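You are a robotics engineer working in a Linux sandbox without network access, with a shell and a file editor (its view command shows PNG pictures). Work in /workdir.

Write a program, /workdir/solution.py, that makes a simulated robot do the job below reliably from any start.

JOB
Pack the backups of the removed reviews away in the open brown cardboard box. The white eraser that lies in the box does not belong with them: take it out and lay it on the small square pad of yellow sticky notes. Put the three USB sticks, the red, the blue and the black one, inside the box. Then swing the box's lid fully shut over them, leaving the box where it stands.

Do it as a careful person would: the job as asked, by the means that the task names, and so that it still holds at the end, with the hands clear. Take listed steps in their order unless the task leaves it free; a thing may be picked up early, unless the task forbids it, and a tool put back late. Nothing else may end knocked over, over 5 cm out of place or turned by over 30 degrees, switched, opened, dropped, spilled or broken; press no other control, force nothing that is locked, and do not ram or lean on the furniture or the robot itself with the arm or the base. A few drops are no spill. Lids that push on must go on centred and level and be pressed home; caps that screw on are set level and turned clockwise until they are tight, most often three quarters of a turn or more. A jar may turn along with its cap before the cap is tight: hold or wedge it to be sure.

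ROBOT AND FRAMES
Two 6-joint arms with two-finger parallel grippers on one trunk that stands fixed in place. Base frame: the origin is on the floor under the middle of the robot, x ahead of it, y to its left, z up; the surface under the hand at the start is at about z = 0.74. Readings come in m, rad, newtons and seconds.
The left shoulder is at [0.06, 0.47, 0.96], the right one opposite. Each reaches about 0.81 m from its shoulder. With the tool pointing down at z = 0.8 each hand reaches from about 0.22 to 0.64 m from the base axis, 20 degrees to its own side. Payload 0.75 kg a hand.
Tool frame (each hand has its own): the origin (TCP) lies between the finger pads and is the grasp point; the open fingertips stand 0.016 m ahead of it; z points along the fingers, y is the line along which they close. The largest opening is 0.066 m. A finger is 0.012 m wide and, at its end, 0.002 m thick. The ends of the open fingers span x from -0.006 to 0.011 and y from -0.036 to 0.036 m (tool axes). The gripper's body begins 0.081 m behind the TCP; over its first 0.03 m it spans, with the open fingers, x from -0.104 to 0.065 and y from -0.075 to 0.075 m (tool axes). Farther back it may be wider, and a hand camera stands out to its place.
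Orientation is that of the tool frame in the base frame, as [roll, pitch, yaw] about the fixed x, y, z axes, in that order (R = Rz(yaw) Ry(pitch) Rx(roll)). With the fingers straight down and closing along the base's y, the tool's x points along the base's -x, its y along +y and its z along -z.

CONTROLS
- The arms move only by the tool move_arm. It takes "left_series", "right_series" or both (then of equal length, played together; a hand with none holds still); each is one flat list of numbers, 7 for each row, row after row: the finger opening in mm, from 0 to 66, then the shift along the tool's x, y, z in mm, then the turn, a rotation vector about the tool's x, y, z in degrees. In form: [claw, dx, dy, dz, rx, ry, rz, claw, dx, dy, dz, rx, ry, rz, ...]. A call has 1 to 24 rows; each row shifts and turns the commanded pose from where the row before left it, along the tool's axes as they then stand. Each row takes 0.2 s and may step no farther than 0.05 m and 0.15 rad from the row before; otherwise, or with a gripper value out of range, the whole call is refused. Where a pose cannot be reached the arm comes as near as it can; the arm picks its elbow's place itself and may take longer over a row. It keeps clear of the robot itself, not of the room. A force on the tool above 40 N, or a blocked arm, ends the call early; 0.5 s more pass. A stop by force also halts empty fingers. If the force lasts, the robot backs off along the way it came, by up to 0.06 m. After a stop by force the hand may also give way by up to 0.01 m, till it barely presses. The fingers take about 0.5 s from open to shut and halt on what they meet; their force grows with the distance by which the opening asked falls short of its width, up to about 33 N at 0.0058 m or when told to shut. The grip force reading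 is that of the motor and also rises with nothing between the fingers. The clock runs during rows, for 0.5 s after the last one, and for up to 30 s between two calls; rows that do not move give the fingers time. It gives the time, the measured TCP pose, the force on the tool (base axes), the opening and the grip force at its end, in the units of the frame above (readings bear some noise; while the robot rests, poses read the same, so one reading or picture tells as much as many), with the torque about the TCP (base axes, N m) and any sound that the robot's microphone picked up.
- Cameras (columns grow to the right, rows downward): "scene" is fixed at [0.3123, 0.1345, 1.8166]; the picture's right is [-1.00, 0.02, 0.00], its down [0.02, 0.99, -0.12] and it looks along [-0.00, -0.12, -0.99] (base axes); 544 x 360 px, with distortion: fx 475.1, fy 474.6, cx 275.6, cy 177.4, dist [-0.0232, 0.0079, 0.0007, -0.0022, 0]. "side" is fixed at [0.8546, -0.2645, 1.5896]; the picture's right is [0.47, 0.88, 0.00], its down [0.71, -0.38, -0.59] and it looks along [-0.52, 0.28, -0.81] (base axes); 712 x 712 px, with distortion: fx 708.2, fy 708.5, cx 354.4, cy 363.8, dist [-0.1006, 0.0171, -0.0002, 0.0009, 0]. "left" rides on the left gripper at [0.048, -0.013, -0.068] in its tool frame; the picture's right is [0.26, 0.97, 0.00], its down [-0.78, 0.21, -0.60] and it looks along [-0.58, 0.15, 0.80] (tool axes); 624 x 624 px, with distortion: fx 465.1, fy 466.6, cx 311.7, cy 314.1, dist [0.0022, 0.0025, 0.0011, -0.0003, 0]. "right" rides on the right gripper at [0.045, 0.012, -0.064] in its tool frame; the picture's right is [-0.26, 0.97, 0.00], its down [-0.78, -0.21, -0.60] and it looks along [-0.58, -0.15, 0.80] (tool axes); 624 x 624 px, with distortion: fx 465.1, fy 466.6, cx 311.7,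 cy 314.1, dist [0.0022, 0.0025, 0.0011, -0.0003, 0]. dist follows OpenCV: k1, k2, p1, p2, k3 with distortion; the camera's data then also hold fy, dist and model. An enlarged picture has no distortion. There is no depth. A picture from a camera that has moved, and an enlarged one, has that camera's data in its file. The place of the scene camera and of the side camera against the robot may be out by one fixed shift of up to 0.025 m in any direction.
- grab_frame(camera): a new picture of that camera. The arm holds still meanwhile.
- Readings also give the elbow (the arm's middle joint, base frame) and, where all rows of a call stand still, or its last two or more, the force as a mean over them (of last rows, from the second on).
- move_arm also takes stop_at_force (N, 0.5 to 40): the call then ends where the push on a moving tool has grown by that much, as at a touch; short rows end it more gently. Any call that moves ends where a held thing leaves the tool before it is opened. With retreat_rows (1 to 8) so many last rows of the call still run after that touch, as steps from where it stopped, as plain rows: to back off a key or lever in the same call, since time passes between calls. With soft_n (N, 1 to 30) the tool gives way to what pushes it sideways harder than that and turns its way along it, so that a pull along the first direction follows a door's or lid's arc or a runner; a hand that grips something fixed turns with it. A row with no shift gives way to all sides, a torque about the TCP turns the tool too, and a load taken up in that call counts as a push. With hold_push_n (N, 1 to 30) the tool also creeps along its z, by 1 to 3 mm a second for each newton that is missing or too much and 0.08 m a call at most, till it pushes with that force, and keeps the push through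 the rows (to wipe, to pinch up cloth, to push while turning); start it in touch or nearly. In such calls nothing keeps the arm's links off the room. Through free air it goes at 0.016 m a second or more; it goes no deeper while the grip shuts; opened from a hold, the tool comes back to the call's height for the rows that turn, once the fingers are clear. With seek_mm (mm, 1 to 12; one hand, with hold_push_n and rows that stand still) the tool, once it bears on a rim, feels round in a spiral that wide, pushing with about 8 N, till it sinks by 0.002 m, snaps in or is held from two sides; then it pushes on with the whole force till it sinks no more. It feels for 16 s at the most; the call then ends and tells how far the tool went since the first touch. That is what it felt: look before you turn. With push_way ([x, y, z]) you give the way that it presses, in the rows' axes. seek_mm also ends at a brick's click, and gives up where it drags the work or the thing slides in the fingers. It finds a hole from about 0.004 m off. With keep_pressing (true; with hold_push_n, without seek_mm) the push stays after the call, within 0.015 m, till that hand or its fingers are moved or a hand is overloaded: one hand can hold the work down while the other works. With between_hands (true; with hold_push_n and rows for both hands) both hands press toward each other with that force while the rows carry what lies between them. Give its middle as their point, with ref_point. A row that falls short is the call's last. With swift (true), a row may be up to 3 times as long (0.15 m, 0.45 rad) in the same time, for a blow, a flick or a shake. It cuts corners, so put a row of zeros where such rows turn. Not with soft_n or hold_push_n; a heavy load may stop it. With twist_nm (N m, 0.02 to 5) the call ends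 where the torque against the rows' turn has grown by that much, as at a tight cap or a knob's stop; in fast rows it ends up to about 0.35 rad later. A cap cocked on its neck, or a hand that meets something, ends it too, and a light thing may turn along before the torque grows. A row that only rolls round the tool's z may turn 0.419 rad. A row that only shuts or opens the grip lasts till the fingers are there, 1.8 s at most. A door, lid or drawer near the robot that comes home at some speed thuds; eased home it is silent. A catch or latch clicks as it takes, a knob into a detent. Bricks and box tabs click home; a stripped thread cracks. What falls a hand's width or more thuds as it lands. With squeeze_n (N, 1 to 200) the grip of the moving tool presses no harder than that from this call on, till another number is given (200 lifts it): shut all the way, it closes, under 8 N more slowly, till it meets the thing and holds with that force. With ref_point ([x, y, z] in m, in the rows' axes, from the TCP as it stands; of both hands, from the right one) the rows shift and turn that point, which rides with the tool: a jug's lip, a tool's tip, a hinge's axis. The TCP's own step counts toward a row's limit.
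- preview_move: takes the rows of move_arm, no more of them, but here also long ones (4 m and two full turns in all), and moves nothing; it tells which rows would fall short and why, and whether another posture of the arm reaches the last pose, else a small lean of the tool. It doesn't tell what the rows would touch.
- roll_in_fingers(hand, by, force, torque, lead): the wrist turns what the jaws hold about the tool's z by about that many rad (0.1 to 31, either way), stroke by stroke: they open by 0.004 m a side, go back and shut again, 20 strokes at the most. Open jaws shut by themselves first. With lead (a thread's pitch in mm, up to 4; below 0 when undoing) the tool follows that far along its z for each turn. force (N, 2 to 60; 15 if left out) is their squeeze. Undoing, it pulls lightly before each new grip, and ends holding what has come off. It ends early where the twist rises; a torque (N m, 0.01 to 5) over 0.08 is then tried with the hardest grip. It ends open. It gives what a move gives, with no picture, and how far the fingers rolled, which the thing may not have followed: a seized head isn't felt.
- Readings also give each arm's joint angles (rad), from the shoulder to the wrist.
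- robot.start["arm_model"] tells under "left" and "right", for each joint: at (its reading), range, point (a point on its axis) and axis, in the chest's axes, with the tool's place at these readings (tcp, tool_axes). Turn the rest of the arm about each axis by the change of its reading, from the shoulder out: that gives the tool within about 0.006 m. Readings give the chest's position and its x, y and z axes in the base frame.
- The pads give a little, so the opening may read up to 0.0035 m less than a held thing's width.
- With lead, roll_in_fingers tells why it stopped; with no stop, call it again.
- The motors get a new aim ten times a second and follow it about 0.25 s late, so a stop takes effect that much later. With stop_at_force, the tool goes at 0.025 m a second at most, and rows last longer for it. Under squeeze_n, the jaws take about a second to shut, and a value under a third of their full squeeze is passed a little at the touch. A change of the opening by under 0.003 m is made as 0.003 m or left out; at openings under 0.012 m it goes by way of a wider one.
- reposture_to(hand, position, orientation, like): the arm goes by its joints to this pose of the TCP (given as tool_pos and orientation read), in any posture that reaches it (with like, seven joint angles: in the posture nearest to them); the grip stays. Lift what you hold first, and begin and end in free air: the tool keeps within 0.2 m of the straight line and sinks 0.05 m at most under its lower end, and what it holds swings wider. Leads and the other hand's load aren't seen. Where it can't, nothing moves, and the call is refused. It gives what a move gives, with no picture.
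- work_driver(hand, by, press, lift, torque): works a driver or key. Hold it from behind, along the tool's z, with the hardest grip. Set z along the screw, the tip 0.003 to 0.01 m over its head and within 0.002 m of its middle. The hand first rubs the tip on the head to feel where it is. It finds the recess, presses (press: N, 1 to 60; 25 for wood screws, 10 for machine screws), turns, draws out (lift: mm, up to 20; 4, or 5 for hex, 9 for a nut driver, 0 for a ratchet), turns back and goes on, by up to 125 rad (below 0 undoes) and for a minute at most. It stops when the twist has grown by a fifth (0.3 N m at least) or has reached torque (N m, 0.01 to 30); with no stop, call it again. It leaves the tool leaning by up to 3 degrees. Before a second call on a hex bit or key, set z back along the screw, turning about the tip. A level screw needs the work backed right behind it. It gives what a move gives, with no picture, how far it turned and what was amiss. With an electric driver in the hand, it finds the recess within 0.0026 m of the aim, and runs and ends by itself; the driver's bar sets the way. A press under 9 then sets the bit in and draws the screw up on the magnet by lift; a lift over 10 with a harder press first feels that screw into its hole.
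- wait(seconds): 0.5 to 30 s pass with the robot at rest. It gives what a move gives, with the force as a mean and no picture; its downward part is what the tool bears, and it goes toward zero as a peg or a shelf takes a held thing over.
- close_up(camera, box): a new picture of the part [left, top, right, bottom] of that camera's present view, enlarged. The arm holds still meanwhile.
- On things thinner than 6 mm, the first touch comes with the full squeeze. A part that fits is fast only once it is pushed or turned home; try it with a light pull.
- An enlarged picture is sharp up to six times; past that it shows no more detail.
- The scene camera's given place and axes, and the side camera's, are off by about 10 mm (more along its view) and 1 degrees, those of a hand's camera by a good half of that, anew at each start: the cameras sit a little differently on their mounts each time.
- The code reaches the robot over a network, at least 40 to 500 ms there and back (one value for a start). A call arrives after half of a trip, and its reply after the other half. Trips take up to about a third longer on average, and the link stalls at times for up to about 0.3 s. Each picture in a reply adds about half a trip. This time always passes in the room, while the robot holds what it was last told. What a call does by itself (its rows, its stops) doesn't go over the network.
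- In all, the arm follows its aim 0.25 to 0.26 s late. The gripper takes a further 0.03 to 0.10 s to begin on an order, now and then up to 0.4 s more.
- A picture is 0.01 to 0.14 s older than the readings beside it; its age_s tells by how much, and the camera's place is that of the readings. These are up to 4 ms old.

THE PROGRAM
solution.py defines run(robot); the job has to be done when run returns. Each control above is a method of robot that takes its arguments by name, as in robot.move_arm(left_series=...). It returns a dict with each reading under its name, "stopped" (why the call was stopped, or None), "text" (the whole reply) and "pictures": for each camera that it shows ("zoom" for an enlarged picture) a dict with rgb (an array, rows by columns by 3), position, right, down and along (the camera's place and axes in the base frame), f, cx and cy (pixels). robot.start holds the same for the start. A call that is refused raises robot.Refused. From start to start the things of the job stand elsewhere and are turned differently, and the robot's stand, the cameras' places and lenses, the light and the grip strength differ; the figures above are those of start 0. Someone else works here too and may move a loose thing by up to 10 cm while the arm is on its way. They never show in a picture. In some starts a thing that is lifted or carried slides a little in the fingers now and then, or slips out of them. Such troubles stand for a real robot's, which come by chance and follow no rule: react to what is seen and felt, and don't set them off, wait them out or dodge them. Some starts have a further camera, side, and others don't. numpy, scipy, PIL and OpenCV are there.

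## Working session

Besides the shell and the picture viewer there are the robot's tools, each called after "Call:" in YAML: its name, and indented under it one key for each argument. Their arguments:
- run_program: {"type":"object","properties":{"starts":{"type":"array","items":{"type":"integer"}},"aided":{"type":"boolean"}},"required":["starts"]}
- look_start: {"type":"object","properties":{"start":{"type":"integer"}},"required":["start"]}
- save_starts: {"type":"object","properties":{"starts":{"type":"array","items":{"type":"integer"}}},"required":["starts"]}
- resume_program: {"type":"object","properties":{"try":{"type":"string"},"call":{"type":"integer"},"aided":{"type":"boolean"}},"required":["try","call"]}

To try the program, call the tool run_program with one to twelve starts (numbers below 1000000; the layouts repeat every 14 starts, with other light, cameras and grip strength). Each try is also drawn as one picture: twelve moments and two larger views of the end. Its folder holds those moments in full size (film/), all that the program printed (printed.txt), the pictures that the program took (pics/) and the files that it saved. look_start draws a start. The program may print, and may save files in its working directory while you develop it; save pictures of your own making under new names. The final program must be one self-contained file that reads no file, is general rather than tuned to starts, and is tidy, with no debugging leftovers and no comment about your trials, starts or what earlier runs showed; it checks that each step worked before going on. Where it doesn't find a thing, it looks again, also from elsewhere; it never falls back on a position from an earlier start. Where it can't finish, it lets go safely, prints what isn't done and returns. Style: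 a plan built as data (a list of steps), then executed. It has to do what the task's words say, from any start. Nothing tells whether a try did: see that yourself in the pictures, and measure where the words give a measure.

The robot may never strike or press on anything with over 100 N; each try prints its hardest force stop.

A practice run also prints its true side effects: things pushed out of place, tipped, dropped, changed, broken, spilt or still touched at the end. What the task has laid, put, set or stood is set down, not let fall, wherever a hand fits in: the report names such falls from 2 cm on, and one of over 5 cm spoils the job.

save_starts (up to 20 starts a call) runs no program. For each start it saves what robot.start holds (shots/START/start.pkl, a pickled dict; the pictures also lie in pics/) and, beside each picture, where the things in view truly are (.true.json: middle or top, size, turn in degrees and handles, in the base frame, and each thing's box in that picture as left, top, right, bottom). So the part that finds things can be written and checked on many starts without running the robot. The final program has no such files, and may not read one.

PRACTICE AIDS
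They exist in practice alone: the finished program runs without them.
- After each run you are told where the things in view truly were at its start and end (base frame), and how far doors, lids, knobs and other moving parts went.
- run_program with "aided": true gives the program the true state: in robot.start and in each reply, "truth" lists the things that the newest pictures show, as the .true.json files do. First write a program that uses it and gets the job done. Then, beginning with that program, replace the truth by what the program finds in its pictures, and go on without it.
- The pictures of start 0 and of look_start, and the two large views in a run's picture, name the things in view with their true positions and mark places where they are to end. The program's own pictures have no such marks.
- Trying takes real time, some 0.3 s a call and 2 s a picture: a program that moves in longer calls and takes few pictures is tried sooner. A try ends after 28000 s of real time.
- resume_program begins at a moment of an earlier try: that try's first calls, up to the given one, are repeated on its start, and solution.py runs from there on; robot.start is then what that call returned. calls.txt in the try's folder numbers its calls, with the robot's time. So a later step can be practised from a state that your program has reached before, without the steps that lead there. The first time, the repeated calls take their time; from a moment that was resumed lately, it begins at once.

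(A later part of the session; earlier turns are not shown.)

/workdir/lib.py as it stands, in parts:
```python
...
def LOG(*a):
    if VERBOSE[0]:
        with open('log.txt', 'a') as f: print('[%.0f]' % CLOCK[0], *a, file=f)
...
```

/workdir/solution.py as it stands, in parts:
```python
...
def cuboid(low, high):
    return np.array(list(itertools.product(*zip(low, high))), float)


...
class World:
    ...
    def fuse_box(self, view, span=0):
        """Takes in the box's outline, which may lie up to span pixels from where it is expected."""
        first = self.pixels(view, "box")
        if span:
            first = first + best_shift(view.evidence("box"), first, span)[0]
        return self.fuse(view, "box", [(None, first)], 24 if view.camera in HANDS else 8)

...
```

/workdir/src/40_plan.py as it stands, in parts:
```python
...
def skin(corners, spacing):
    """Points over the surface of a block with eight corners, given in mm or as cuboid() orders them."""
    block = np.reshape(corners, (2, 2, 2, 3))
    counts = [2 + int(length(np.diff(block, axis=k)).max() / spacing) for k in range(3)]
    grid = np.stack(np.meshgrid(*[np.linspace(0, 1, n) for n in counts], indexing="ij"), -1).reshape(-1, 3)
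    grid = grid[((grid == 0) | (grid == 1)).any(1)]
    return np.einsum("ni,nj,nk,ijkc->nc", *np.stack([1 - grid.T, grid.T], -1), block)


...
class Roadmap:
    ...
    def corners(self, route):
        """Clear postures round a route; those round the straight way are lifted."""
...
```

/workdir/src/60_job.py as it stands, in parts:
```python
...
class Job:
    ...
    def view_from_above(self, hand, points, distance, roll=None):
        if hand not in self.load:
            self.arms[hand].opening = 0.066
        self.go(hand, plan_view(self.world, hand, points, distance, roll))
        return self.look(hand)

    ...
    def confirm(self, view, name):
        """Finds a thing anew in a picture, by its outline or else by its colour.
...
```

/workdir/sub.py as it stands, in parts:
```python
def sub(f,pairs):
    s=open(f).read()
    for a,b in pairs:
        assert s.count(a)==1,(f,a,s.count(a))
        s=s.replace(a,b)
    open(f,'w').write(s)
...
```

```bash
cd /workdir && sed -n 261,500p src/40_plan.py
```

```text
    tip = np.stack(np.broadcast_arrays(along, 0, height + 0.005 * np.abs(np.sin(pitch))), -1)
    return pose(TIP) @ inverse(pose(tip, about(1, np.pi + pitch)))


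class Stance:
    """A tool pose at a thing's level, and the straight way up from it."""

    tool = offset = rise = None

    def above(self, height):
        return moved(self.tool, self.offset * height / self.rise)


class Grasp(Stance):
    """The best way for a hand to take a thing: tool pose, opening, way up, and the thing's pose in the hand."""

    def __init__(self, world, hand, name, pitch=None, start=None):
        size, room = SIZE[name], Room(world, hand, ignore=[name], inside=world.in_box(world[name]))
        rise = self.rise = 0.095 if room.inside else 0.07
        pitch = self.pitch = pitch if start is None else start.pitch
        self.yaw = world[name][2] if start is None else start.yaw + wrap(world[name][2] - start.yaw, np.pi)
        frame = pose(world.frame(name)[:3, 3], about(2, self.yaw))

        def unpack(p):
            side, along, across, skew, tilt, roll, spare = p[:, :7].T
            height = (size[1] + spare + 0.004) / 2 * np.abs(np.sin(roll))
            grip = hold(along, tilt, height)
            tool = frame @ pose(np.outer(across, (0, 1, 0)), about(2, np.pi * (side > 0)))
            tool = tool @ pose(np.c_[along, 0 * along, height], about(2, skew) @ about(0, roll))
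            return tool @ pose(-np.c_[along, 0 * along, height]) @ inverse(grip), size[1] + spare, np.c_[p[:, 7:], 0 * side + rise], grip

        def quick(p):
            tool, _, offset, _ = unpack(p)
            _, along, across, skew, tilt, roll, spare = p[:, :7].T
            free = (spare - size[1] * (1 / np.cos(skew) - 1)) / 2 - np.abs(across) - 0.005 * np.abs(np.sin(skew))
            sideways = np.abs(np.einsum("nk,nk->n", offset, tool[:, :3, 1])) * size[2] / rise
            upper_tip = (size[1] + spare / 2 + 0.002) * np.abs(np.sin(roll)) / size[2]    # how high on the thing it grips
            return (awkwardness(world, hand, column(world, hand, tool, offset)).max(-1) + 0.6 * crowding(free - sideways)
                    + (along / 0.012) ** 2 + (across / 0.008) ** 2 + (skew / 0.25) ** 2 + 6 * upper_tip ** 2 + 60 * upper_tip ** 4
                    + (tilt / 0.6) ** 2 + (0 if pitch is None else (tilt - pitch) ** 2 / 0.05) + (length(p[:, 7:]) / 0.05) ** 2)

        def cost(p):
            tool, opening, offset, _ = unpack(p)
            gaps = room.gaps(column(world, hand, tool, offset), opening[:, None]).min(1)
            return quick(p) + crowding(gaps) @ (1, 1, 1, 0.6)

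        limit = np.array([1, 0.35 * size[0], 0.008, 0.33, 0.8, 0.3, 0.03, 0.06, 0.06])
        self.p, self.cost = minimise(cost, np.where(np.arange(9) == 6, 0.008, -limit), limit, quick, start and start.p)
        self.tool, self.opening, self.offset, self.grip = (part[0] for part in unpack(self.p[None]))
        self.gaps = room.gaps(column(world, hand, self.tool[None], self.offset[None]), self.opening).min(1)[0]  #DEV


class Drag(Stance):
    """The best way to slide a thing out of a tight place with the shut fingertips: behind it if they fit, else on its top."""

    opening = 0.0

    def __init__(self, world, hand, name, start=None):
        size, room = SIZE[name], Room(world, hand, ignore=[name], inside=world.in_box(world[name]))
        rise = self.rise = 0.085 if room.inside else 0.06
        frame = world.frame(name)

        def grasp_after(stroke):
            after = world.copy()
            after.lay(name, moved(frame, stroke))
            return Grasp(after, hand, name).cost if after.in_box(after[name], size[1] / 2) == room.inside else np.inf

        def tips(p):
            ahead = self.stroke / length(self.stroke)
            return frame[:3, 3] + p[:, :2] @ (-ahead, np.cross(UP, ahead)) + size[2] / 2 * UP

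        def unpack(p):
            return pose(tips(p), pointing_down(p[:, 2], p[:, 3:5])) @ pose(-TIP), np.c_[p[:, 5:], 0 * p[:, 0] + rise]

        def joints(p):
            tool, offset = unpack(p)
            return np.concatenate([column(world, hand, end, offset) for end in (tool, moved(tool, self.stroke))], 1)

        def quick(p):
            behind = (np.abs(seen_from(frame, tips(p))) - np.array(size) / 2)[:, :2].max(-1)
            return (awkwardness(world, hand, joints(p)).max(-1) + ((behind - 0.008) / 0.005) ** 2 + (p[:, 1] / 0.008) ** 2
                    + (length(p[:, 3:5]) / 0.5) ** 2 + (length(p[:, 5:]) / 0.05) ** 2)

        if start is None:
            strokes = 0.032 * about(2, np.arange(8) * np.pi / 4)[:, :, 0]
            costs = [grasp_after(stroke) for stroke in strokes]
            self.stroke, self.grasp_cost = strokes[np.argmin(costs)], min(costs)
        else:
            self.stroke = start.stroke
        limit = np.array([0.045, 0.02, np.pi, 0.7, 0.7, 0.06, 0.06])
        self.p, self.cost = minimise(lambda p: quick(p) + crowding(room.gaps(joints(p), 0.0).min(1)) @ (1, 1, 1, 0.3),
                                     np.r_[0, -limit[1:]], limit, quick, start and start.p)
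        self.tool, self.offset = (part[0] for part in unpack(self.p[None]))
        self.gaps = room.gaps(joints(self.p[None]), 0.0).min(1)[0]  #DEV


class SetDown(Stance):
    """The best way to lay a held thing on the pad, in the box or on the desk for the other hand.

    Without a grip, it also chooses how the fingers had best be pitched against the thing.
    """

    def __init__(self, world, hand, name, target, grip=None, start=None):
        size, room = SIZE[name], Room(world, hand, ignore=[name, target], inside=target == "box")
        body = skin(cuboid(*upright(full_size(name))), 0.018)
        self.opening = size[1] + 0.007
        if target == "box":
            frame, span, rise = world.frame("box") @ pose(FLOOR * UP), (0.055, 0.035), 0.095
            room.things += [(stick, world.frame("box") @ world.reserved[stick]) for stick, _ in room.things
                            if stick in world.reserved and not world.in_box(world[stick])]
        elif target == "pad":
            frame, span, rise = world.frame("pad") @ pose(SIZE["pad"][2] * UP), (0.004, 0.004), 0.06
        else:
            frame, span, rise = pose((0.44, 0.0, DESK)), (0.085, 0.25), 0.06
        helper = world.chain[other_hand(hand)].shoulder

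        def unpack(p):
            held = hold(0.0, p[:, 7]) if grip is None else np.broadcast_to(grip, (len(p), 4, 4))
            tool = frame @ pose(p[:, :3] * (1, 1, 0), about(2, p[:, 2]) @ about(1, p[:, 3]) @ about(0, p[:, 4])) @ inverse(held)
            lowest = np.minimum(apply(tool @ held, cuboid(*upright(size)))[..., 2].min(-1),
                                apply(tool, fingertips(size[1]))[..., 2].min(-1))
            return moved(tool, np.outer(frame[2, 3] - lowest, UP)), np.c_[p[:, 5:7], 0 * lowest + rise], held

        def preference(p):
            """The middle of the pad or the box; on the desk a place near the other hand."""
            if target != "desk":
                return length(p[:, :2] / span) ** 2 * (1 if target == "pad" else 0.2)
            point = apply(frame, p[:, :3] * (1, 1, 0))
            toward = (helper - point)[:, :2]
            cramped = np.maximum(0.08 - block_distance(seen_from(world.frame("box"), point), *upright(SIZE["box"])), 0)
            return (40 * np.maximum(length(toward) - 0.55, 0) + (cramped / 0.02) ** 2
                    + 2 * np.sin(p[:, 2] - np.arctan2(toward[:, 1], toward[:, 0])) ** 2)

        def quick(p):
            tool, offset, _ = unpack(p)
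            return (awkwardness(world, hand, column(world, hand, tool, offset)).max(-1) + preference(p)
                    + (length(p[:, 3:5]) / 0.17) ** 2 + (length(p[:, 5:7]) / 0.05) ** 2 + (p[:, 7] / 0.5) ** 2)

        def gaps(p):
            tool, offset, held = unpack(p)
            return room.gaps(column(world, hand, tool, offset), self.opening, apply(held, body)[:, None]).min(1)

        weights, limit = (1, 1, 1, 0.3 if room.inside else 2), np.array([*span, 4.0, 0.4, 0.4, 0.05, 0.05, 0.7 * (grip is None)])
        self.p, self.cost = minimise(lambda p: quick(p) + crowding(gaps(p)) @ weights, -limit, limit, quick, start)
        self.tool, self.offset, held = (part[0] for part in unpack(self.p[None]))
        self.place, self.pitch, self.rise = self.tool @ held, self.p[7], rise
        self.gaps = gaps(self.p[None])[0]  #DEV


def keep_room(world):
    """Shares out the box's floor among the sticks, so that the first ones leave room for the last."""
    world.reserved = {}
    for name in 2 * [name for name in STICKS[::-1] if name in world]:
        nearest = nearest_hand(world[name])
        down = SetDown(world, nearest, name, "box")
        if down.cost > 12:
            down = min(down, SetDown(world, other_hand(nearest), name, "box"), key=lambda down: down.cost)
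        world.reserved[name] = inverse(world.frame("box")) @ down.place


def reaches(world, hand, name):
    return length(world[name][:2] - world.chain[hand].shoulder[:2]) < 0.78


def plan_route(world, name, target, hands):
    """Chooses the hand, its grasp and where it takes the thing: to the target, or to the desk for the other hand."""
    options, hands = [], sorted(hands, key=lambda hand: hand != nearest_hand(world[name]))

    def route(hand, place):
        grasp = Grasp(world, hand, name, SetDown(world, hand, name, place).pitch)
        return grasp, SetDown(world, hand, name, place, grasp.grip)

    for hand in hands:
        if reaches(world, hand, name) and reaches(world, hand, target):
            grasp, down = route(hand, target)
            options.append((grasp.cost + down.cost, hand, grasp, target))
            LOG("route", hand, "%.1f %.1f" % (grasp.cost, down.cost), grasp.gaps, down.gaps)  #DEV
            if down.cost < 8 and grasp.cost < 14:
                return options[-1][1:]
    for hand in hands if len(hands) > 1 else ():
        if reaches(world, hand, name) and reaches(world, other_hand(hand), target):
            grasp, down = route(hand, "desk")
            if grasp.cost + down.cost + 6 < min([np.inf] + [option[0] for option in options]):
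                after = world.copy()
                after.lay(name, down.place)
                second = Grasp(after, other_hand(hand), name).cost + SetDown(after, other_hand(hand), name, target).cost
                options.append((grasp.cost + down.cost + second + 2, hand, grasp, "desk"))
                LOG("relay", hand, "%.1f %.1f %.1f" % (grasp.cost, down.cost, second), after[name])  #DEV
    if not options:
        raise Failed(f"the {name} or the {target} is out of reach")
    return min(options, key=lambda option: option[0])[1:]


class LidSweep:
    """The best way for the shut fingers to push the lid from behind along its arc: joint angles on the way."""

    def __init__(self, world, hand):
        self.hand, box, room, first = hand, world.frame("box"), Room(world, hand), max(world["box"][3], 0.15)
        fingers = np.vstack([FINGER, FINGER * (1, -1, 1)])
        fingers = fingers[fingers[:, 2] > -0.045]

        def tools(p, angles):
            lid = box @ lid_frame(angles)
            share = (angles / LID_OPEN)[:, None]
            lean = p[:, None, 3:5] * share + p[:, None, 5:7] * (1 - share)
            rotation = pointing_down(np.repeat(p[:, 2], len(angles)), lean.reshape(-1, 2)).reshape(len(p), -1, 3, 3)
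            tip = apply(lid, np.c_[p[:, 0], -p[:, 1], 0 * p[:, 0]]).swapaxes(0, 1)
            tool = pose(tip, rotation) @ pose(-TIP)
            local = apply(np.float32(inverse(lid) @ tool), np.float32(fingers))
            depth = np.where(local[..., 1] > LID[0][1] - 0.003, -local[..., 2], 0).max(-1)
            return moved(tool, depth[..., None] * lid[:, :3, 2]), depth

        def way(p, count):
            angles = np.linspace(first, 0, count)
            tool, depth = tools(p, angles)
            behind = moved(tool[:, :1], 0.022 * (box @ lid_frame(first))[:3, 2])
            poses = np.concatenate([behind, tool, moved(tool[:, -1:], 0.04 * UP)], 1)
            return world.joints(hand, poses), np.r_[first, angles, 0], depth

        def quick(p):
            q = world.joints(hand, pose(apply(box @ lid_frame(first), np.c_[p[:, 0], -p[:, 1], 0 * p[:, 0] + 0.03]),
                                        pointing_down(p[:, 2], p[:, 3:5])) @ pose(-TIP))
            return (400 * world.strain(hand, q) + (p[:, 0] / 0.04) ** 2 + ((p[:, 1] - 0.11) / 0.008) ** 2
                    + (length(p[:, 3:5]) / 0.6) ** 2 + (length(p[:, 5:7]) / 0.4) ** 2)

        def cost(p):
            q, angles, depth = way(p, 5)
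            far = room.points(q, 0.0)[1]
            local = apply(np.float32(inverse(box @ lid_frame(angles))), far)
            gap = np.minimum(block_distance(local, *LID).min((1, 2)), block_distance(far, *PLATFORM).min((1, 2)))
            return (quick(p) + awkwardness(world, hand, q).max(-1) + 10 * np.abs(np.diff(q, axis=1)).max((1, 2)) ** 2
                    + crowding(gap - 0.01) + (depth.max(-1) / 0.012) ** 2)

        self.p, self.cost = minimise(cost, (-0.06, 0.09, -np.pi, -0.9, -0.9, -0.7, -0.7), (0.06, 0.12, np.pi, 0.9, 0.9, 0.7, 0.7), quick)
        q = way(self.p[None], 2 + int(first / 0.16))[0][0]
        self.behind, self.arc, self.above = q[0], q[1:-1], q[-1]
        self.depth = way(self.p[None], 5)[2]  #DEV
```

```bash
cd /workdir && cat src/50_arm.py src/dev.py
```

```text
# ---------------------------------------------------------------- moving

class Stopped(Failed):
    """The robot ended a move early."""


class Arm:
    """Drives one arm along paths of joint angles, allowing for the friction and softness of its joints."""

    def __init__(self, robot, world, hand, arms):
        self.robot, self.world, self.hand, self.chain, self.arms = robot, world, hand, world.chain[hand], arms
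        self.note(robot.start)
        self.aim, self.goal, self.opening = self.read, self.q, 0.066
        self.sense = np.zeros(6)    # the way each joint last moved, -1 to 1
        self.trim = np.zeros(6)     # what is added to the commands to cancel the joints' lasting errors

    def note(self, reply):
        self.read = read_tool(reply, self.hand)
        self.q = self.chain.solve(self.read)
        self.width = reply[self.hand + "_gripper_width"]
        self.force = np.array(reply.get(self.hand + "_mean force", reply[self.hand + "_ft_force"]))  #DEV

    @property
    def tool(self):
        return self.world.true_tool(self.hand, self.read)

    def command(self, q):
        """The pose to ask for so that the joints come to rest at q.  The shoulder's drag and sag grow with the reach."""
        reach = self.chain.upper * np.sin(q[1]) + self.chain.fore * np.sin(q[1] + q[2])
        drag = np.array([0.003, 0.004 + 0.033 * reach, 0.006, 0.003, 0.004, 0.004])
        return self.chain.tool(q + drag * self.sense - (0, 0.027 * reach, 0, 0, 0, 0) + self.trim)

    def play(self, aims, still=0):
        """Sends the commanded poses as rows."""
        aims = list(aims)
        aims += [aims[-1] if aims else self.aim] * still
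        for first in range(0, len(aims), 24):
            series = []
            for aim in aims[first:first + 24]:
                step = inverse(self.aim) @ aim
                series += [1000 * self.opening, *(1000 * step[:3, 3]), *np.degrees(rotation_vector(step[:3, :3]))]
                self.aim = aim
            reply = self.robot.move_arm(**{self.hand + "_series": [float(value) for value in series]})
            self.note(reply)
            HOOK(self, reply)  #DEV
            if reply["stopped"]:
                for arm in self.arms.values():
                    arm.note(reply)
                    arm.aim = arm.read
                raise Stopped(reply["stopped"])

    def follow(self, path, pace=0.04, still=0):
        """Goes through the joint angles.  Near full reach friction alone can stop it by force: it goes on while it gets on."""
        before, left = self.q, np.inf
        while True:
            try:
                return self.sweep(path, pace, still)
            except Stopped as stop:
                if "force" not in str(stop) or self.q[2] > 0.9 or length(path[-1] - self.q) > left - 0.01:
                    raise
            passed = length(np.vstack([before, path]) - self.q).argmin()
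            path, pace, left = path[min(passed, len(path) - 1):], min(pace, 0.015), length(path[-1] - self.q)

    def sweep(self, path, pace, still):
        """Goes through the joint angles in one sweep that eases in and out, at most pace metres a row."""
        path = np.vstack([self.q, path])
        fine = np.vstack([np.linspace(a, b, 25)[1:] for a, b in zip(path, path[1:])])
        aims, before = [self.aim], self.q
        for q in fine:
            self.sense = np.clip(self.sense + (q - before) / 0.002, -1, 1)
            aims.append(self.command(q))
            before = q
        aims = np.array(aims)
        steps = inverse(aims[:-1]) @ aims[1:]
        effort = np.maximum(length(steps[:, :3, 3]) / pace, length(rotation_vector(steps[:, :3, :3])) / min(4 * pace, 0.13))
        effort = np.r_[0, np.cumsum(effort + 1e-9)]
        rows = int(np.ceil(effort[-1] + 1.2 * min(effort[-1] / 2, 1)))
        speed = np.minimum(np.minimum(np.arange(rows) + 1, rows - np.arange(rows)) / 2, 1) if rows > 2 else np.ones(rows)
        places = np.interp(np.cumsum(speed) / speed.sum() * effort[-1], effort, np.arange(len(effort)))
        whole = np.minimum(places.astype(int), len(steps) - 1)
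        self.goal = path[-1]
        self.play([between(aims[k], aims[k + 1], place - k) for k, place in zip(whole, places)], still)

    def miss(self):
        """How far the fingertips and the gripper's body are from where they should be."""
        marks = apply(self.chain.tool(np.stack([self.q, self.goal])), [TIP, (0, 0.07, -0.08), (0, -0.07, -0.08)])
        return marks[0] - marks[1]

    def settle(self, within=0.001):
        """Corrects what is left of the error, in free air."""
        for _ in range(5):
            if length(self.miss()).max() < within:
                break
            error = self.goal - self.q
            agreed = np.sign(error) * self.sense > 0.5
            self.trim = np.clip(self.trim + np.clip(error, -0.02, 0.02) * np.where(agreed, 0.8, 0.3), -0.035, 0.035)
            self.follow([self.goal], still=1)
        LOG("settle", _, np.round(self.miss()[0] * 1000, 1), np.round(self.trim * 1000))  #DEV

    def line(self, tool, pace=0.02, still=1):
        """Takes the tool straight to a true pose."""
        poses = np.array([between(self.tool, tool, k / 4) for k in range(1, 5)])
        self.follow(self.world.joints(self.hand, poses), pace, still)

    def travel(self, q, room, pace):
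        """Goes round what is in the way to these joint angles."""
        for corner in Roadmap(room, self.q, q, max(self.opening, self.width)).path() if room else [q]:
            self.follow([corner], pace, int(np.array_equal(corner, q)))

    def descend(self, tool):
        """Goes straight down to a true pose in short stages, and no farther if the arm is held back."""
        begin = self.tool
        stages = int(np.ceil(length(tool[:3, 3] - begin[:3, 3]) / 0.028))
        for stage in range(1, stages + 1):
            self.line(between(begin, tool, stage / stages), 0.012, 0)
            if self.miss()[0, 2] > 0.014:
                raise Failed("the hand was held back on its way down")

    def touch_down(self, tool, press=0.001):
        """Goes the last millimetres down till the tool is there or rests on something.  Returns the height left."""
        trim = self.trim.copy()
        self.line(moved(tool, -press * UP), 0.006)
        for _ in range(2):
            short = self.miss()[0, 2]
            LOG("touch", np.round(self.miss()[0] * 1000, 1), self.force)  #DEV
            if short < press + 0.0012:
                break
            self.trim += (self.goal - self.q) * min(1, 0.004 / short)
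            self.follow([self.goal], still=1)
            if self.miss()[0, 2] > short - 0.0008:
                break
        LOG("down", np.round(self.miss()[0] * 1000, 1), self.force)  #DEV
        self.trim = trim
        return self.miss()[0, 2] - press

    def grip(self, opening, rows=3):
        """Sets the fingers' opening while the arm rests without pushing any way."""
        self.opening, self.sense = opening, np.zeros(6)
        for _ in range(3):
            with contextlib.suppress(Stopped):
                return self.play([self.command(self.q)], rows - 1)

import pickle, time, copy
np.set_printoptions(precision=4, suppress=True, linewidth=200)
VERBOSE = [True]
CLOCK = [0.0]
def LOG(*a):
    if VERBOSE[0]:
        with open('log.txt', 'a') as f: print('[%.0f]' % CLOCK[0], *a, file=f)
TRUTH = {}
def HOOK(arm, reply):
    CLOCK[0] = reply['clock']
    MOVES.append((arm.hand, arm.chain.solve(arm.aim), arm.q, arm.goal, arm.sense, arm.trim.copy(), arm.force, reply['clock'], arm.width))
    if reply['stopped']: LOG('STOPPED', reply['stopped'])
    extra = [l for l in reply['text'].splitlines() if not l.startswith(('left', 'right', 'chest', 'clock', 'truth', 'stopped', 'stops so far'))]
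    if extra: LOG('TEXT', extra)

VIEWS = []
def SHOW(job, view):
    VIEWS.append((view.camera, view.read, {h: (a.read, a.width) for h, a in job.arms.items()}, job.world.copy(), dict(job.load), CLOCK[0]))
def REPORT(job):
    W = job.world
    for n in W.slots:
        if n in ('scene', 'side'): continue
        LOG('   ', n, W[n][:6] if n in HANDS else np.r_[W[n][:2], np.degrees(W[n][2]), W[n][3]], 'sd', np.sqrt(np.diag(W.cov)[W.slots[n]])[:6])
MOVES = []
def lid_truth(job):
    r = job.robot.grab_frame(camera='scene'); SHOW(job, View('scene', r['pictures']['scene']))
    t = r.get('truth', [])
    t = t.get('things', t) if isinstance(t, dict) else t
    return [(x.get('now'), x['centre'], x.get('yaw'), x.get('tilt')) for x in t if x['name'] in ('box lid', 'cardboard box')]
def SAVE():
    pickle.dump(MOVES, open('moves.pkl', 'wb'))
    pickle.dump([(c, r, a, w.__dict__ | {'chain': {h: c.__dict__ for h, c in w.chain.items()}}, l, t) for c, r, a, w, l, t in VIEWS], open('views.pkl', 'wb'))
if 'run' in globals():
    _run = run
    def run(robot):
        try: _run(robot)
        finally:
            SAVE()
```

```bash
cd /workdir && cat src/60_job.py
```

```text
# ---------------------------------------------------------------- the job

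SURVEY_ROLLS = np.radians([40, 110, -40, -110])
ANY_LID = np.radians([105, 80, 55, 30, 0])
SHUT = np.radians(2.5)
CRAMPED = 16          # the cost from which a grasp is too tight to try


class Job:
    """The steps of the job.  Each one checks its result and raises Failed if it does not hold."""

    def __init__(self, robot):
        self.robot, self.world = robot, World(robot.start)
        self.arms = {}
        for hand in HANDS:
            self.arms[hand] = Arm(robot, self.world, hand, self.arms)
        self.load = {}       # hand: the thing it holds and that thing's pose in the tool frame
        self.way_out = {}    # hand: the pose to go back up to from a tight place
        self.missing = {}    # thing: the point near which it was lost from sight
        self.refuted = {}    # thing: the point at which a camera looked for it in vain
        self.fallen = {}     # thing that slipped: the tries left to take it up again, wherever it landed
        self.scenes = []     # the scene camera's pictures with the arms parked
        self.parked, self.calibrated = set(), set()
        self.box_found, self.bound_for = False, None

    # ------------------------------------------------------------ looking

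    def look(self, camera):
        """A new picture, with the robot's own parts and their load masked."""
        world = self.world
        view = View(camera, self.robot.grab_frame(camera=camera)["pictures"][camera], world.cast[camera])
        SHOW(self, view)  #DEV
        if camera not in HANDS:
            for hand, arm in self.arms.items():
                view.hide(apply(inverse(world.camera(view)), arm_hull(world, hand, arm.q)), 9)
            return view
        width, lens = self.arms[camera].width, inverse(world.mount[camera])
        if camera not in world.mounted and camera not in self.load:
            world.fit_mount(view, width)
        view.hide(apply(inverse(world.mount[camera]), finger_corners(width)), 7)
        if camera in self.load:
            name, grip = self.load[camera]
            grip = fit_grip(view, name, lens, grip)
            self.load[camera] = name, grip
            view.hide(apply(lens @ grip, cuboid(*upright(full_size(name)))), 15)
        return view

    def view_from_above(self, hand, points, distance, roll=None):
        if hand not in self.load:
            self.arms[hand].opening = 0.066
        self.go(hand, plan_view(self.world, hand, points, distance, roll))
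        return self.look(hand)

    def overview(self):
        """Pictures of the fixed cameras, with both arms out of the way."""
        self.park()
        views = [self.look(camera) for camera in self.world.fixed]
        self.scenes.append(views[0])
        return views

    def find_box(self, lids):
        """Finds the box afresh, from the fixed cameras and a hand above it."""
        world, fixed = self.world, self.overview()
        spots = [spot for spot in map(world.brown_spot, fixed) if spot is not None]
        spots += [np.array([0.42, y, DESK + 0.08]) for y in (0.05, 0.25, -0.2)]
        for spot, roll in itertools.product(spots, (0.7, -0.7)):
            view = self.view_from_above(nearest_hand(spot + 0.08), spot + cuboid([-0.08] * 3, [0.08] * 3), 0.4, roll)
            for state in world.box_guesses([view] + fixed, lids):
                kept = world.copy()
                world.begin("box", state, (0.05, 0.05, 0.15, 0.06 if len(lids) == 1 else 0.2))
                if world.fuse_box(view, 100) and (sum(world.fuse_box(other, 60) for other in fixed) or roll < 0):
                    self.box_found = True
                    return fixed
                world.restore(kept)
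        raise Failed("the box was not found")

    def calibrate(self, hand):
        """Views the box with the wrist turned several ways, which pins down the arm's errors."""
        if hand in self.calibrated:
            return
        world, agreed = self.world, 0
        for roll in SURVEY_ROLLS:
            view = self.view_from_above(hand, world.corners("box"), 0.36, roll)
            agreed += world.fuse_box(view, 90)
        if agreed < 2 or hand not in world.mounted:
            self.box_found = False
            raise Failed(f"the {hand} hand's pictures do not agree with the box")
        self.calibrated.add(hand)

    def check_box(self, view):
        """Takes the box in again, allowing for a nudge.  Raises Failed if the picture shows it elsewhere."""
        shows_lid = view.read[2, 3] > DESK + 0.3
        self.world.loosen("box", (0.002, 0.002, 0.02, 0.04 * shows_lid))
        fused, misfit = self.world.fuse_box(view), self.world.box_misfit(view)
        LOG("check box", view.camera, fused, "misfit %.3f" % misfit)  #DEV
        if misfit > (0.25 if fused else 0.12) and self.refute("box"):
            self.box_found = False
            raise Failed("the box or its lid is not where it was")

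    def confirm(self, view, name):
        """Finds a thing anew in a picture, by its outline or else by its colour.

        Returns how far it lies from where it was; if it is gone, forgets it and returns None.
        """
        world, before = self.world, self.world[name]
        kept = world.copy()
        world.loosen(name, (0.004, 0.004, 0.06, 0))
        if not world.fuse_thing(view, name):
            world.restore(kept)
            state, share = world.best_cover(view, name)
            if not world.spot(view, name, before, lambda state: length(state[:2] - before[:2]) < 0.12):
                LOG("rough", name, "%.2f" % share)  #DEV
                if share > 0.5:
                    world.begin(name, state, (0.004, 0.004, 0.1, 0.002))
                elif not world.covered(name) and self.refute(name):
                    self.lose(name)
                    return None
        return length(world[name][:2] - before[:2])

    def refute(self, name):
        """Notes that a picture does not show a thing in its place.  False if that was so before and it was there after all."""
        before, self.refuted[name] = self.refuted.get(name), self.world.corners(name).mean(0)
        return before is None or length(self.refuted[name] - before) > 0.012

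    def lose(self, name, near=None):
        self.missing[name] = self.world[name] if near is None else near
        self.world.forget(name)

    def may_lie(self, name, view, state):
        """Whether a find can be trusted.  Much on the desk is as white as the eraser, so there it has to be new."""
        world = self.world
        if view.camera not in HANDS and name in self.refuted and length(state[:2] - self.refuted[name][:2]) < 0.02:
            return False
        if world.in_box(state):
            return name == "eraser" or name in self.missing
        return name != "eraser" or name in self.missing and world.changed_at(self.scenes[0], self.scenes[-1], name, state)

    def seek(self, view, name):
        return self.world.spot(view, name, self.missing.get(name), functools.partial(self.may_lie, name, view))

    def locate(self, name):
        """Unless its place is known, looks for a thing: over the whole desk, then part by part from where it was lost."""
        world, last = self.world, self.missing.get(name)
        if not self.box_found:
            self.find_box(ANY_LID)
        if name in world:
            return
        for view in self.overview():
            if view.camera == "scene":
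                self.check_box(view)
            if self.seek(view, name):
                return
        places = list(apply(world.frame("box"), [(0, 0, 0), (0, 0.19, 0), (0, -0.14, 0), (0.16, 0, 0), (-0.16, 0, 0)]))
        places += [np.array([x, y, DESK]) for x in (0.34, 0.54) for y in (0.22, -0.18, 0.42, -0.38)]
        if last is not None:
            places = sorted(places + [np.r_[last[:2], DESK]], key=lambda place: length(place[:2] - last[:2]))
        for place in places:
            hand = nearest_hand(place + 0.08)
            self.calibrate(hand)
            if self.seek(self.view_from_above(hand, place + cuboid((-0.08, -0.08, 0), (0.08, 0.08, 0.01)), 0.33), name):
                return
        raise Failed(f"the {name} was not found")

    def lies_on(self, name, target):
        if target == "box":
            return self.world.in_box(self.world[name], 0.005)
        return length(self.world[name][:2] - self.world[target][:2]) < 0.012

    # ------------------------------------------------------------ moving

    def travel(self, hand, q):
        room = Room(self.world, hand, *self.load.get(hand, ())) if "box" in self.world else None
        self.arms[hand].travel(q, room, 0.028 if hand in self.load else 0.04)

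    def go(self, hand, q):
        """Takes a hand to these joint angles, once the other one is out of the way."""
        self.park([other_hand(hand)])
        self.parked.discard(hand)
        self.travel(hand, q)

    def park(self, hands=HANDS):
        for hand in hands:
            if hand not in self.parked:
                side = np.sign(self.world.chain[hand].shoulder[1])
                place = (0.38, 0.46 * side, 0.92) if hand in self.load else (0.27, 0.47 * side, 1.08)
                self.travel(hand, self.world.joints(hand, pose(place, pointing_down(0.0))))
                self.parked.add(hand)

    def come_up(self, hand):
        """Leaves a tight place by the way the hand came in."""
        if hand in self.way_out:
            self.arms[hand].line(self.way_out[hand], 0.015)
            del self.way_out[hand]

    def come_down(self, hand, name, stance):
        """Comes down on a thing in stages, looking and planning again at each.  Returns the last plan."""
        world, arm = self.world, self.arms[hand]
        arm.opening = stance.opening
        self.go(hand, world.joints(hand, stance.above(stance.rise)))
        for height in (0.03, SIZE[name][2] + 0.003):
            view = self.look(hand)
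            if hand not in self.way_out:
                self.check_box(view)
            strayed = self.confirm(view, name)
            LOG("strayed", strayed)  #DEV
            if strayed is None:
                raise Failed(f"the {name} is not under the hand")
            if strayed > 0.015:
                raise Failed(f"the {name} lies {strayed:.2f} m from where it was")
            stance = type(stance)(world, hand, name, start=stance)
            arm.opening = stance.opening
            if hand not in self.way_out:
                arm.line(stance.above(stance.rise))
                arm.settle(0.003)
            self.way_out[hand] = stance.above(stance.rise)
            arm.descend(stance.above(height))
            arm.settle()
        return stance

    def drag(self, hand, name, drag):
        """Slides a thing along with the fingertips and looks where it has got to."""
        arm, drag = self.arms[hand], self.come_down(hand, name, drag)
        arm.touch_down(drag.tool, 0.0)
        self.way_out[hand] = moved(drag.above(drag.rise), drag.stroke)
        arm.line(moved(drag.tool, drag.stroke), 0.004)
        self.come_up(hand)
        self.world.lay(name, moved(self.world.frame(name), 0.8 * drag.stroke))
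        self.look_again(hand, name)

    def look_again(self, hand, name):
        """Looks at a thing that the hand has just left."""
        self.arms[hand].grip(0.04, 1)
        view = self.look(hand)
        self.check_box(view)
        strayed = self.confirm(view, name)
        LOG("laid", strayed)  #DEV
        return view

    def pick(self, hand, name, grasp):
        """Grips and lifts a thing, and looks how it sits in the fingers."""
        arm, grasp = self.arms[hand], self.come_down(hand, name, grasp)
        if arm.touch_down(grasp.tool) > SIZE[name][2]:
            raise Failed(f"the fingers were stopped above the {name}")
        arm.grip(0.0)
        LOG("gripped", arm.width)  #DEV
        if min(abs(arm.width + 0.001 - side) for side in SIZE[name][1:]) > 0.0025:
            width = arm.width
            arm.grip(max(grasp.opening, width + 0.006))
            self.lose(name)
            raise Failed(f"the fingers closed to {1000 * width:.0f} mm on the {name}")
        self.load[hand] = name, grasp.grip
        self.come_up(hand)
        self.check_hold(hand)
        self.look(hand)

    def check_hold(self, hand):
        """Raises Failed, and notes where it went, if the fingers have lost their load."""
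        arm = self.arms[hand]
        if hand in self.load and arm.width < 0.005:
            name, _ = self.load.pop(hand)
            self.fallen[name] = 3
            self.lose(name, arm.tool[:3, 3])
            raise Failed(f"the {name} slipped out of the fingers")

    def place(self, hand, target):
        """Carries the held thing over, looks at the target again, sets the thing down and looks where it lies."""
        world, arm, (name, grip) = self.world, self.arms[hand], self.load[hand]
        down = SetDown(world, hand, name, target, grip)
        LOG("down", down.p, down.gaps)  #DEV
        self.go(hand, world.joints(hand, down.above(down.rise)))
        self.check_hold(hand)
        view = self.look(hand)
        self.check_box(view)
        strayed = self.confirm(view, target) if target == "pad" else 0
        if strayed is None or strayed > 0.02:
            raise Failed(f"the {target} is not where it was")
        grip = self.load[hand][1]
        down = SetDown(world, hand, name, target, grip, down.p)
        arm.line(down.above(down.rise))
        arm.settle(0.003)
        self.way_out[hand] = down.above(down.rise)
        arm.descend(down.above(0.016))
        arm.settle(0.0015)
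        if arm.touch_down(down.tool) > 0.02:
            raise Failed(f"the {name} was stopped above the {target}")
        self.check_hold(hand)
        del self.load[hand]
        self.fallen.pop(name, None)
        arm.grip(max(down.opening, arm.width + 0.007))
        world.lay(name, arm.tool @ grip)
        self.come_up(hand)
        view = self.look_again(hand, name)
        if target == "pad":
            self.confirm(view, target)

    def recover(self):
        """After a failure: notes a lost load and brings the hands up into free air."""
        for hand, arm in self.arms.items():
            with contextlib.suppress(Failed, self.robot.Refused):
                arm.play([], 2)
                self.check_hold(hand)
            with contextlib.suppress(Failed, self.robot.Refused):
                self.come_up(hand)

    def let_go(self):
        """Gives up: lays down what a hand still holds and takes the hands away."""
        for hand in list(self.load):
            with contextlib.suppress(Failed, self.robot.Refused):
                self.place(hand, "desk")
        self.recover()
        with contextlib.suppress(Failed, self.robot.Refused):
            self.park()

    # ------------------------------------------------------------ steps

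    def survey(self):
        """Finds the box and the things, and the left arm's errors."""
        fixed = self.find_box([LID_OPEN])
        self.calibrate("left")
        for view, name in itertools.product(fixed, ("pad", "eraser") + STICKS):
            if name not in self.world:
                self.seek(view, name)
        REPORT(self)  #DEV

    def revisit(self, name):
        """Takes a close look at a thing from above."""
        self.locate(name)
        hand = nearest_hand(self.world[name] + 0.08)
        self.calibrate(hand)
        view = self.view_from_above(hand, self.world.corners(name)[:8], 0.3)
        if self.confirm(view, name) is None:
            raise Failed(f"the {name} is not where it was")

    def share_out(self):
        keep_room(self.world)

    def take(self, name, target, hands):
        """Picks a thing up with the hand that suits, or slides it if it lies too tight for that."""
        world = self.world
        if world["box"][3] < 0.8 * LID_OPEN and (target == "box" or world.in_box(world[name])):
            self.box_found = False
            raise Failed("the lid is not open")
        hand, grasp, self.bound_for = plan_route(world, name, target, hands)
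        self.calibrate(hand)
        LOG("put", name, hand, self.bound_for, grasp.cost, grasp.p, grasp.gaps)  #DEV
        if grasp.cost > CRAMPED:
            drags = {helper: Drag(world, helper, name) for helper in HANDS if reaches(world, helper, name)}
            helper, drag = min(drags.items(), key=lambda item: item[1].cost + 0.3 * item[1].grasp_cost)
            LOG("drag", helper, drag.cost, drag.grasp_cost, drag.stroke, drag.p, drag.gaps)  #DEV
            if drag.grasp_cost + 3 < Grasp(world, helper, name).cost:
                self.calibrate(helper)
                return self.drag(helper, name, drag)
        self.pick(hand, name, Grasp(world, hand, name, start=grasp))

    def put(self, name, target):
        """Lays a thing on the pad or in the box, by way of the desk if no one hand reaches both."""
        hands = HANDS
        for _ in range(6):
            self.locate(target)
            if not self.load:
                self.locate(name)
                if self.lies_on(name, target):
                    if not self.fallen.get(name):
                        return
                    self.fallen[name] -= 1
                self.take(name, target, hands)
            for hand in list(self.load):
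                self.place(hand, self.bound_for)
                hands = HANDS if self.bound_for == target else (other_hand(hand),)
        raise Failed(f"the {name} does not stay where it is laid")

    def inspect(self, names, target):
        """Looks again at things that were put away, and puts right any that is no longer in its place."""
        world = self.world
        self.locate(target)
        hand = nearest_hand(world[target] + 0.08)
        self.calibrate(hand)
        view = self.view_from_above(hand, world.corners(target)[:8], 0.3)
        self.check_box(view)
        for name in (target,) * (target != "box") + names:
            if name in world:
                self.confirm(view, name)
        for name in names:
            self.put(name, target)

    def shut(self):
        """Pushes the lid over from behind, eases it home and looks whether it is shut."""
        world = self.world
        for press in (0.003, 0.008, 0.014):
            self.locate("box")
            sweep = min((LidSweep(world, hand) for hand in HANDS), key=lambda sweep: sweep.cost + 3 * (sweep.hand not in self.calibrated))
            hand, arm = sweep.hand, self.arms[sweep.hand]
            if hand not in self.calibrated:
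                self.calibrate(hand)
                sweep = LidSweep(world, hand)
            LOG("lid", hand, sweep.cost, sweep.p)  #DEV
            arm.opening = 0.0
            self.go(hand, sweep.behind)
            self.check_box(self.look(hand))
            arm.settle(0.003)
            self.way_out[hand] = world.links(hand, sweep.above)[2]
            world.set_lid(0.0)
            arm.follow(sweep.arc[:-1], 0.012)
            arm.follow(sweep.arc[-1:], 0.002)
            arm.touch_down(world.links(hand, sweep.arc[-1])[2], press)
            self.come_up(hand)
            if self.measure_lid(hand) < SHUT:
                return
        raise Failed(f"the lid stands {np.degrees(world['box'][3]):.0f} degrees open")

    def measure_lid(self, hand):
        world = self.world
        world.loosen("box", (0.003, 0.003, 0.03, 0.1))
        for roll in (0.7, -0.7):
            fused = world.fuse_box(self.view_from_above(hand, world.corners("box"), 0.3, roll), 40)
            LOG("lid", fused, np.degrees(world["box"][3]), np.degrees(np.sqrt(np.diag(world.cov)[world.slots["box"]][3])))  #DEV
        return world["box"][3]


PLAN = [
    ("find the box and the things", Job.survey, ()),
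    ("look at the pad", Job.revisit, ("pad",)),
    ("lay the eraser on the pad", Job.put, ("eraser", "pad")),
    ("choose the sticks' places in the box", Job.share_out, ()),
    ("put the red stick in the box", Job.put, ("red stick", "box")),
    ("put the blue stick in the box", Job.put, ("blue stick", "box")),
    ("put the black stick in the box", Job.put, ("black stick", "box")),
    ("see that the three sticks are in the box", Job.inspect, (STICKS, "box")),
    ("shut the lid", Job.shut, ()),
    ("see that the eraser is on the pad", Job.inspect, (("eraser",), "pad")),
    ("take the hands clear", Job.park, ()),
]
ATTEMPTS = 10


def run(robot):
    job = Job(robot)
    for index, (text, step, arguments) in enumerate(PLAN):
        LOG("=====", text)  #DEV
        for _ in range(ATTEMPTS):
            try:
                step(job, *arguments)
                break
            except (Failed, robot.Refused) as problem:
                print(f"{text}: {problem}")
                LOG("PROBLEM", problem)  #DEV
                job.recover()
        else:
            job.let_go()
            print("Not done: " + "; ".join(text for text, _, _ in PLAN[index:]))
            return
    print("Done: the eraser is on the pad, the sticks are in the box and the lid is shut.")
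```

```bash
cd /workdir && for i in $(seq 0 59); do ls shots/$i/pics 2>/dev/null | grep -c side.png | tr '\n' ' '; done; echo; ls runs | tr '\n' ' '; echo; for d in runs/017_*; do echo -n "$d "; ls $d/pics | grep -c side; done; ls; which pyflakes flake8 ruff pylint; python3 -m pyflakes --version
```

```text
1 1 1 1 1 1 1 1 1 1 1 1 1 1 1 1 1 1 1 1 1 1 1 1 1 1 1 1 1 1 1 1 1 1 1 1 1 1 1 1 1 1 1 1 1 1 1 1 1 1 1 1 1 1 1 1 1 1 1 1 
002_start0 003_start3 004_start3 005_start0 005_start5 005_start7 008_start11 008_start14 009_start14 010_start14 010_start17 010_start19 011_start15 011_start19 011_start22 012_start1 012_start2 012_start22 012_start4 012_start6 012_start9 013_start1 013_start4 013_start9 014_start1 014_start61 014_start63 014_start64 014_start66 014_start67 014_start68 014_start9 015_start64 015_start67 015_start70 015_start72 015_start73 015_start74 015_start76 015_start82 016_start4 016_start67 016_start85 016_start87 016_start88 016_start89 016_start90 016_start91 016_start93 016_start94 016_start96 016_start97 017_start100 017_start103 017_start106 017_start107 017_start110 017_start111 017_start112 017_start113 017_start115 017_start119 017_start125 017_start97 018_start0 018_start1 018_start13 018_start2 018_start5 018_start7 
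runs/017_start100 4
runs/017_start103 4
runs/017_start106 4
runs/017_start107 6
runs/017_start110 4
runs/017_start111 4
runs/017_start112 4
runs/017_start113 4
runs/017_start115 6
runs/017_start119 4
runs/017_start125 4
runs/017_start97 8
a.py
boxm.py
build.py
camfit.pkl
case97.pkl
cases0.pkl
cases1.pkl
col.py
colours.pkl
dbg.py
e.py
errm.py
evv.py
fing0.py
fing1.py
fing2.py
fit0.py
fr.py
geo.py
lib.py
lib_old.py
lid.py
mkcases.py
mont.py
o0.txt
ov.py
pics
pl.sh
runs
shape.py
shots
show1.py
solution.py
src
src_011
src_012
src_014
start0
sub.py
t1.py
t10.py
t11.py
t12.py
t13.py
t14.py
t2.py
t3.py
t4.py
t5.py
t6.py
t7.py
t8.py
t9.py
tab.py
v
vw.pywhich: no pyflakes in (/usr/local/sbin:/usr/local/bin:/usr/sbin:/usr/bin:/sbin:/bin)
which: no flake8 in (/usr/local/sbin:/usr/local/bin:/usr/sbin:/usr/bin:/sbin:/bin)
which: no ruff in (/usr/local/sbin:/usr/local/bin:/usr/sbin:/usr/bin:/sbin:/bin)
which: no pylint in (/usr/local/sbin:/usr/local/bin:/usr/sbin:/usr/bin:/sbin:/bin)
python3.13: No module named pyflakes
```

```bash
cd /workdir && cp -r src src_018 && python3 - <<'E'
from sub import sub
sub('src/60_job.py',[
("""        strayed = self.confirm(view, name)
        LOG("laid", strayed)  #DEV
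""","""        self.confirm(view, name)
"""),
("""            fused = world.fuse_box(self.view_from_above(hand, world.corners("box"), 0.3, roll), 40)
            LOG("lid", fused, np""","""            world.fuse_box(self.view_from_above(hand, world.corners("box"), 0.3, roll), 40)
            LOG("lid", np"""),
])
sub('src/40_plan.py',[("with eight corners, given in mm or as cuboid() orders them.","whose eight corners are ordered as cuboid() gives them.")])
E
cat > src/x4.py <<'E'

_run0 = run
def run(robot):
    robot.start["pictures"].pop("side", None)
    _run0(robot)
E
python3 build.py dev src/60_job.py src/x4.py && tail -5 solution.py
```

```text
    _run = run
    def run(robot):
        try: _run(robot)
        finally:
            SAVE()
```

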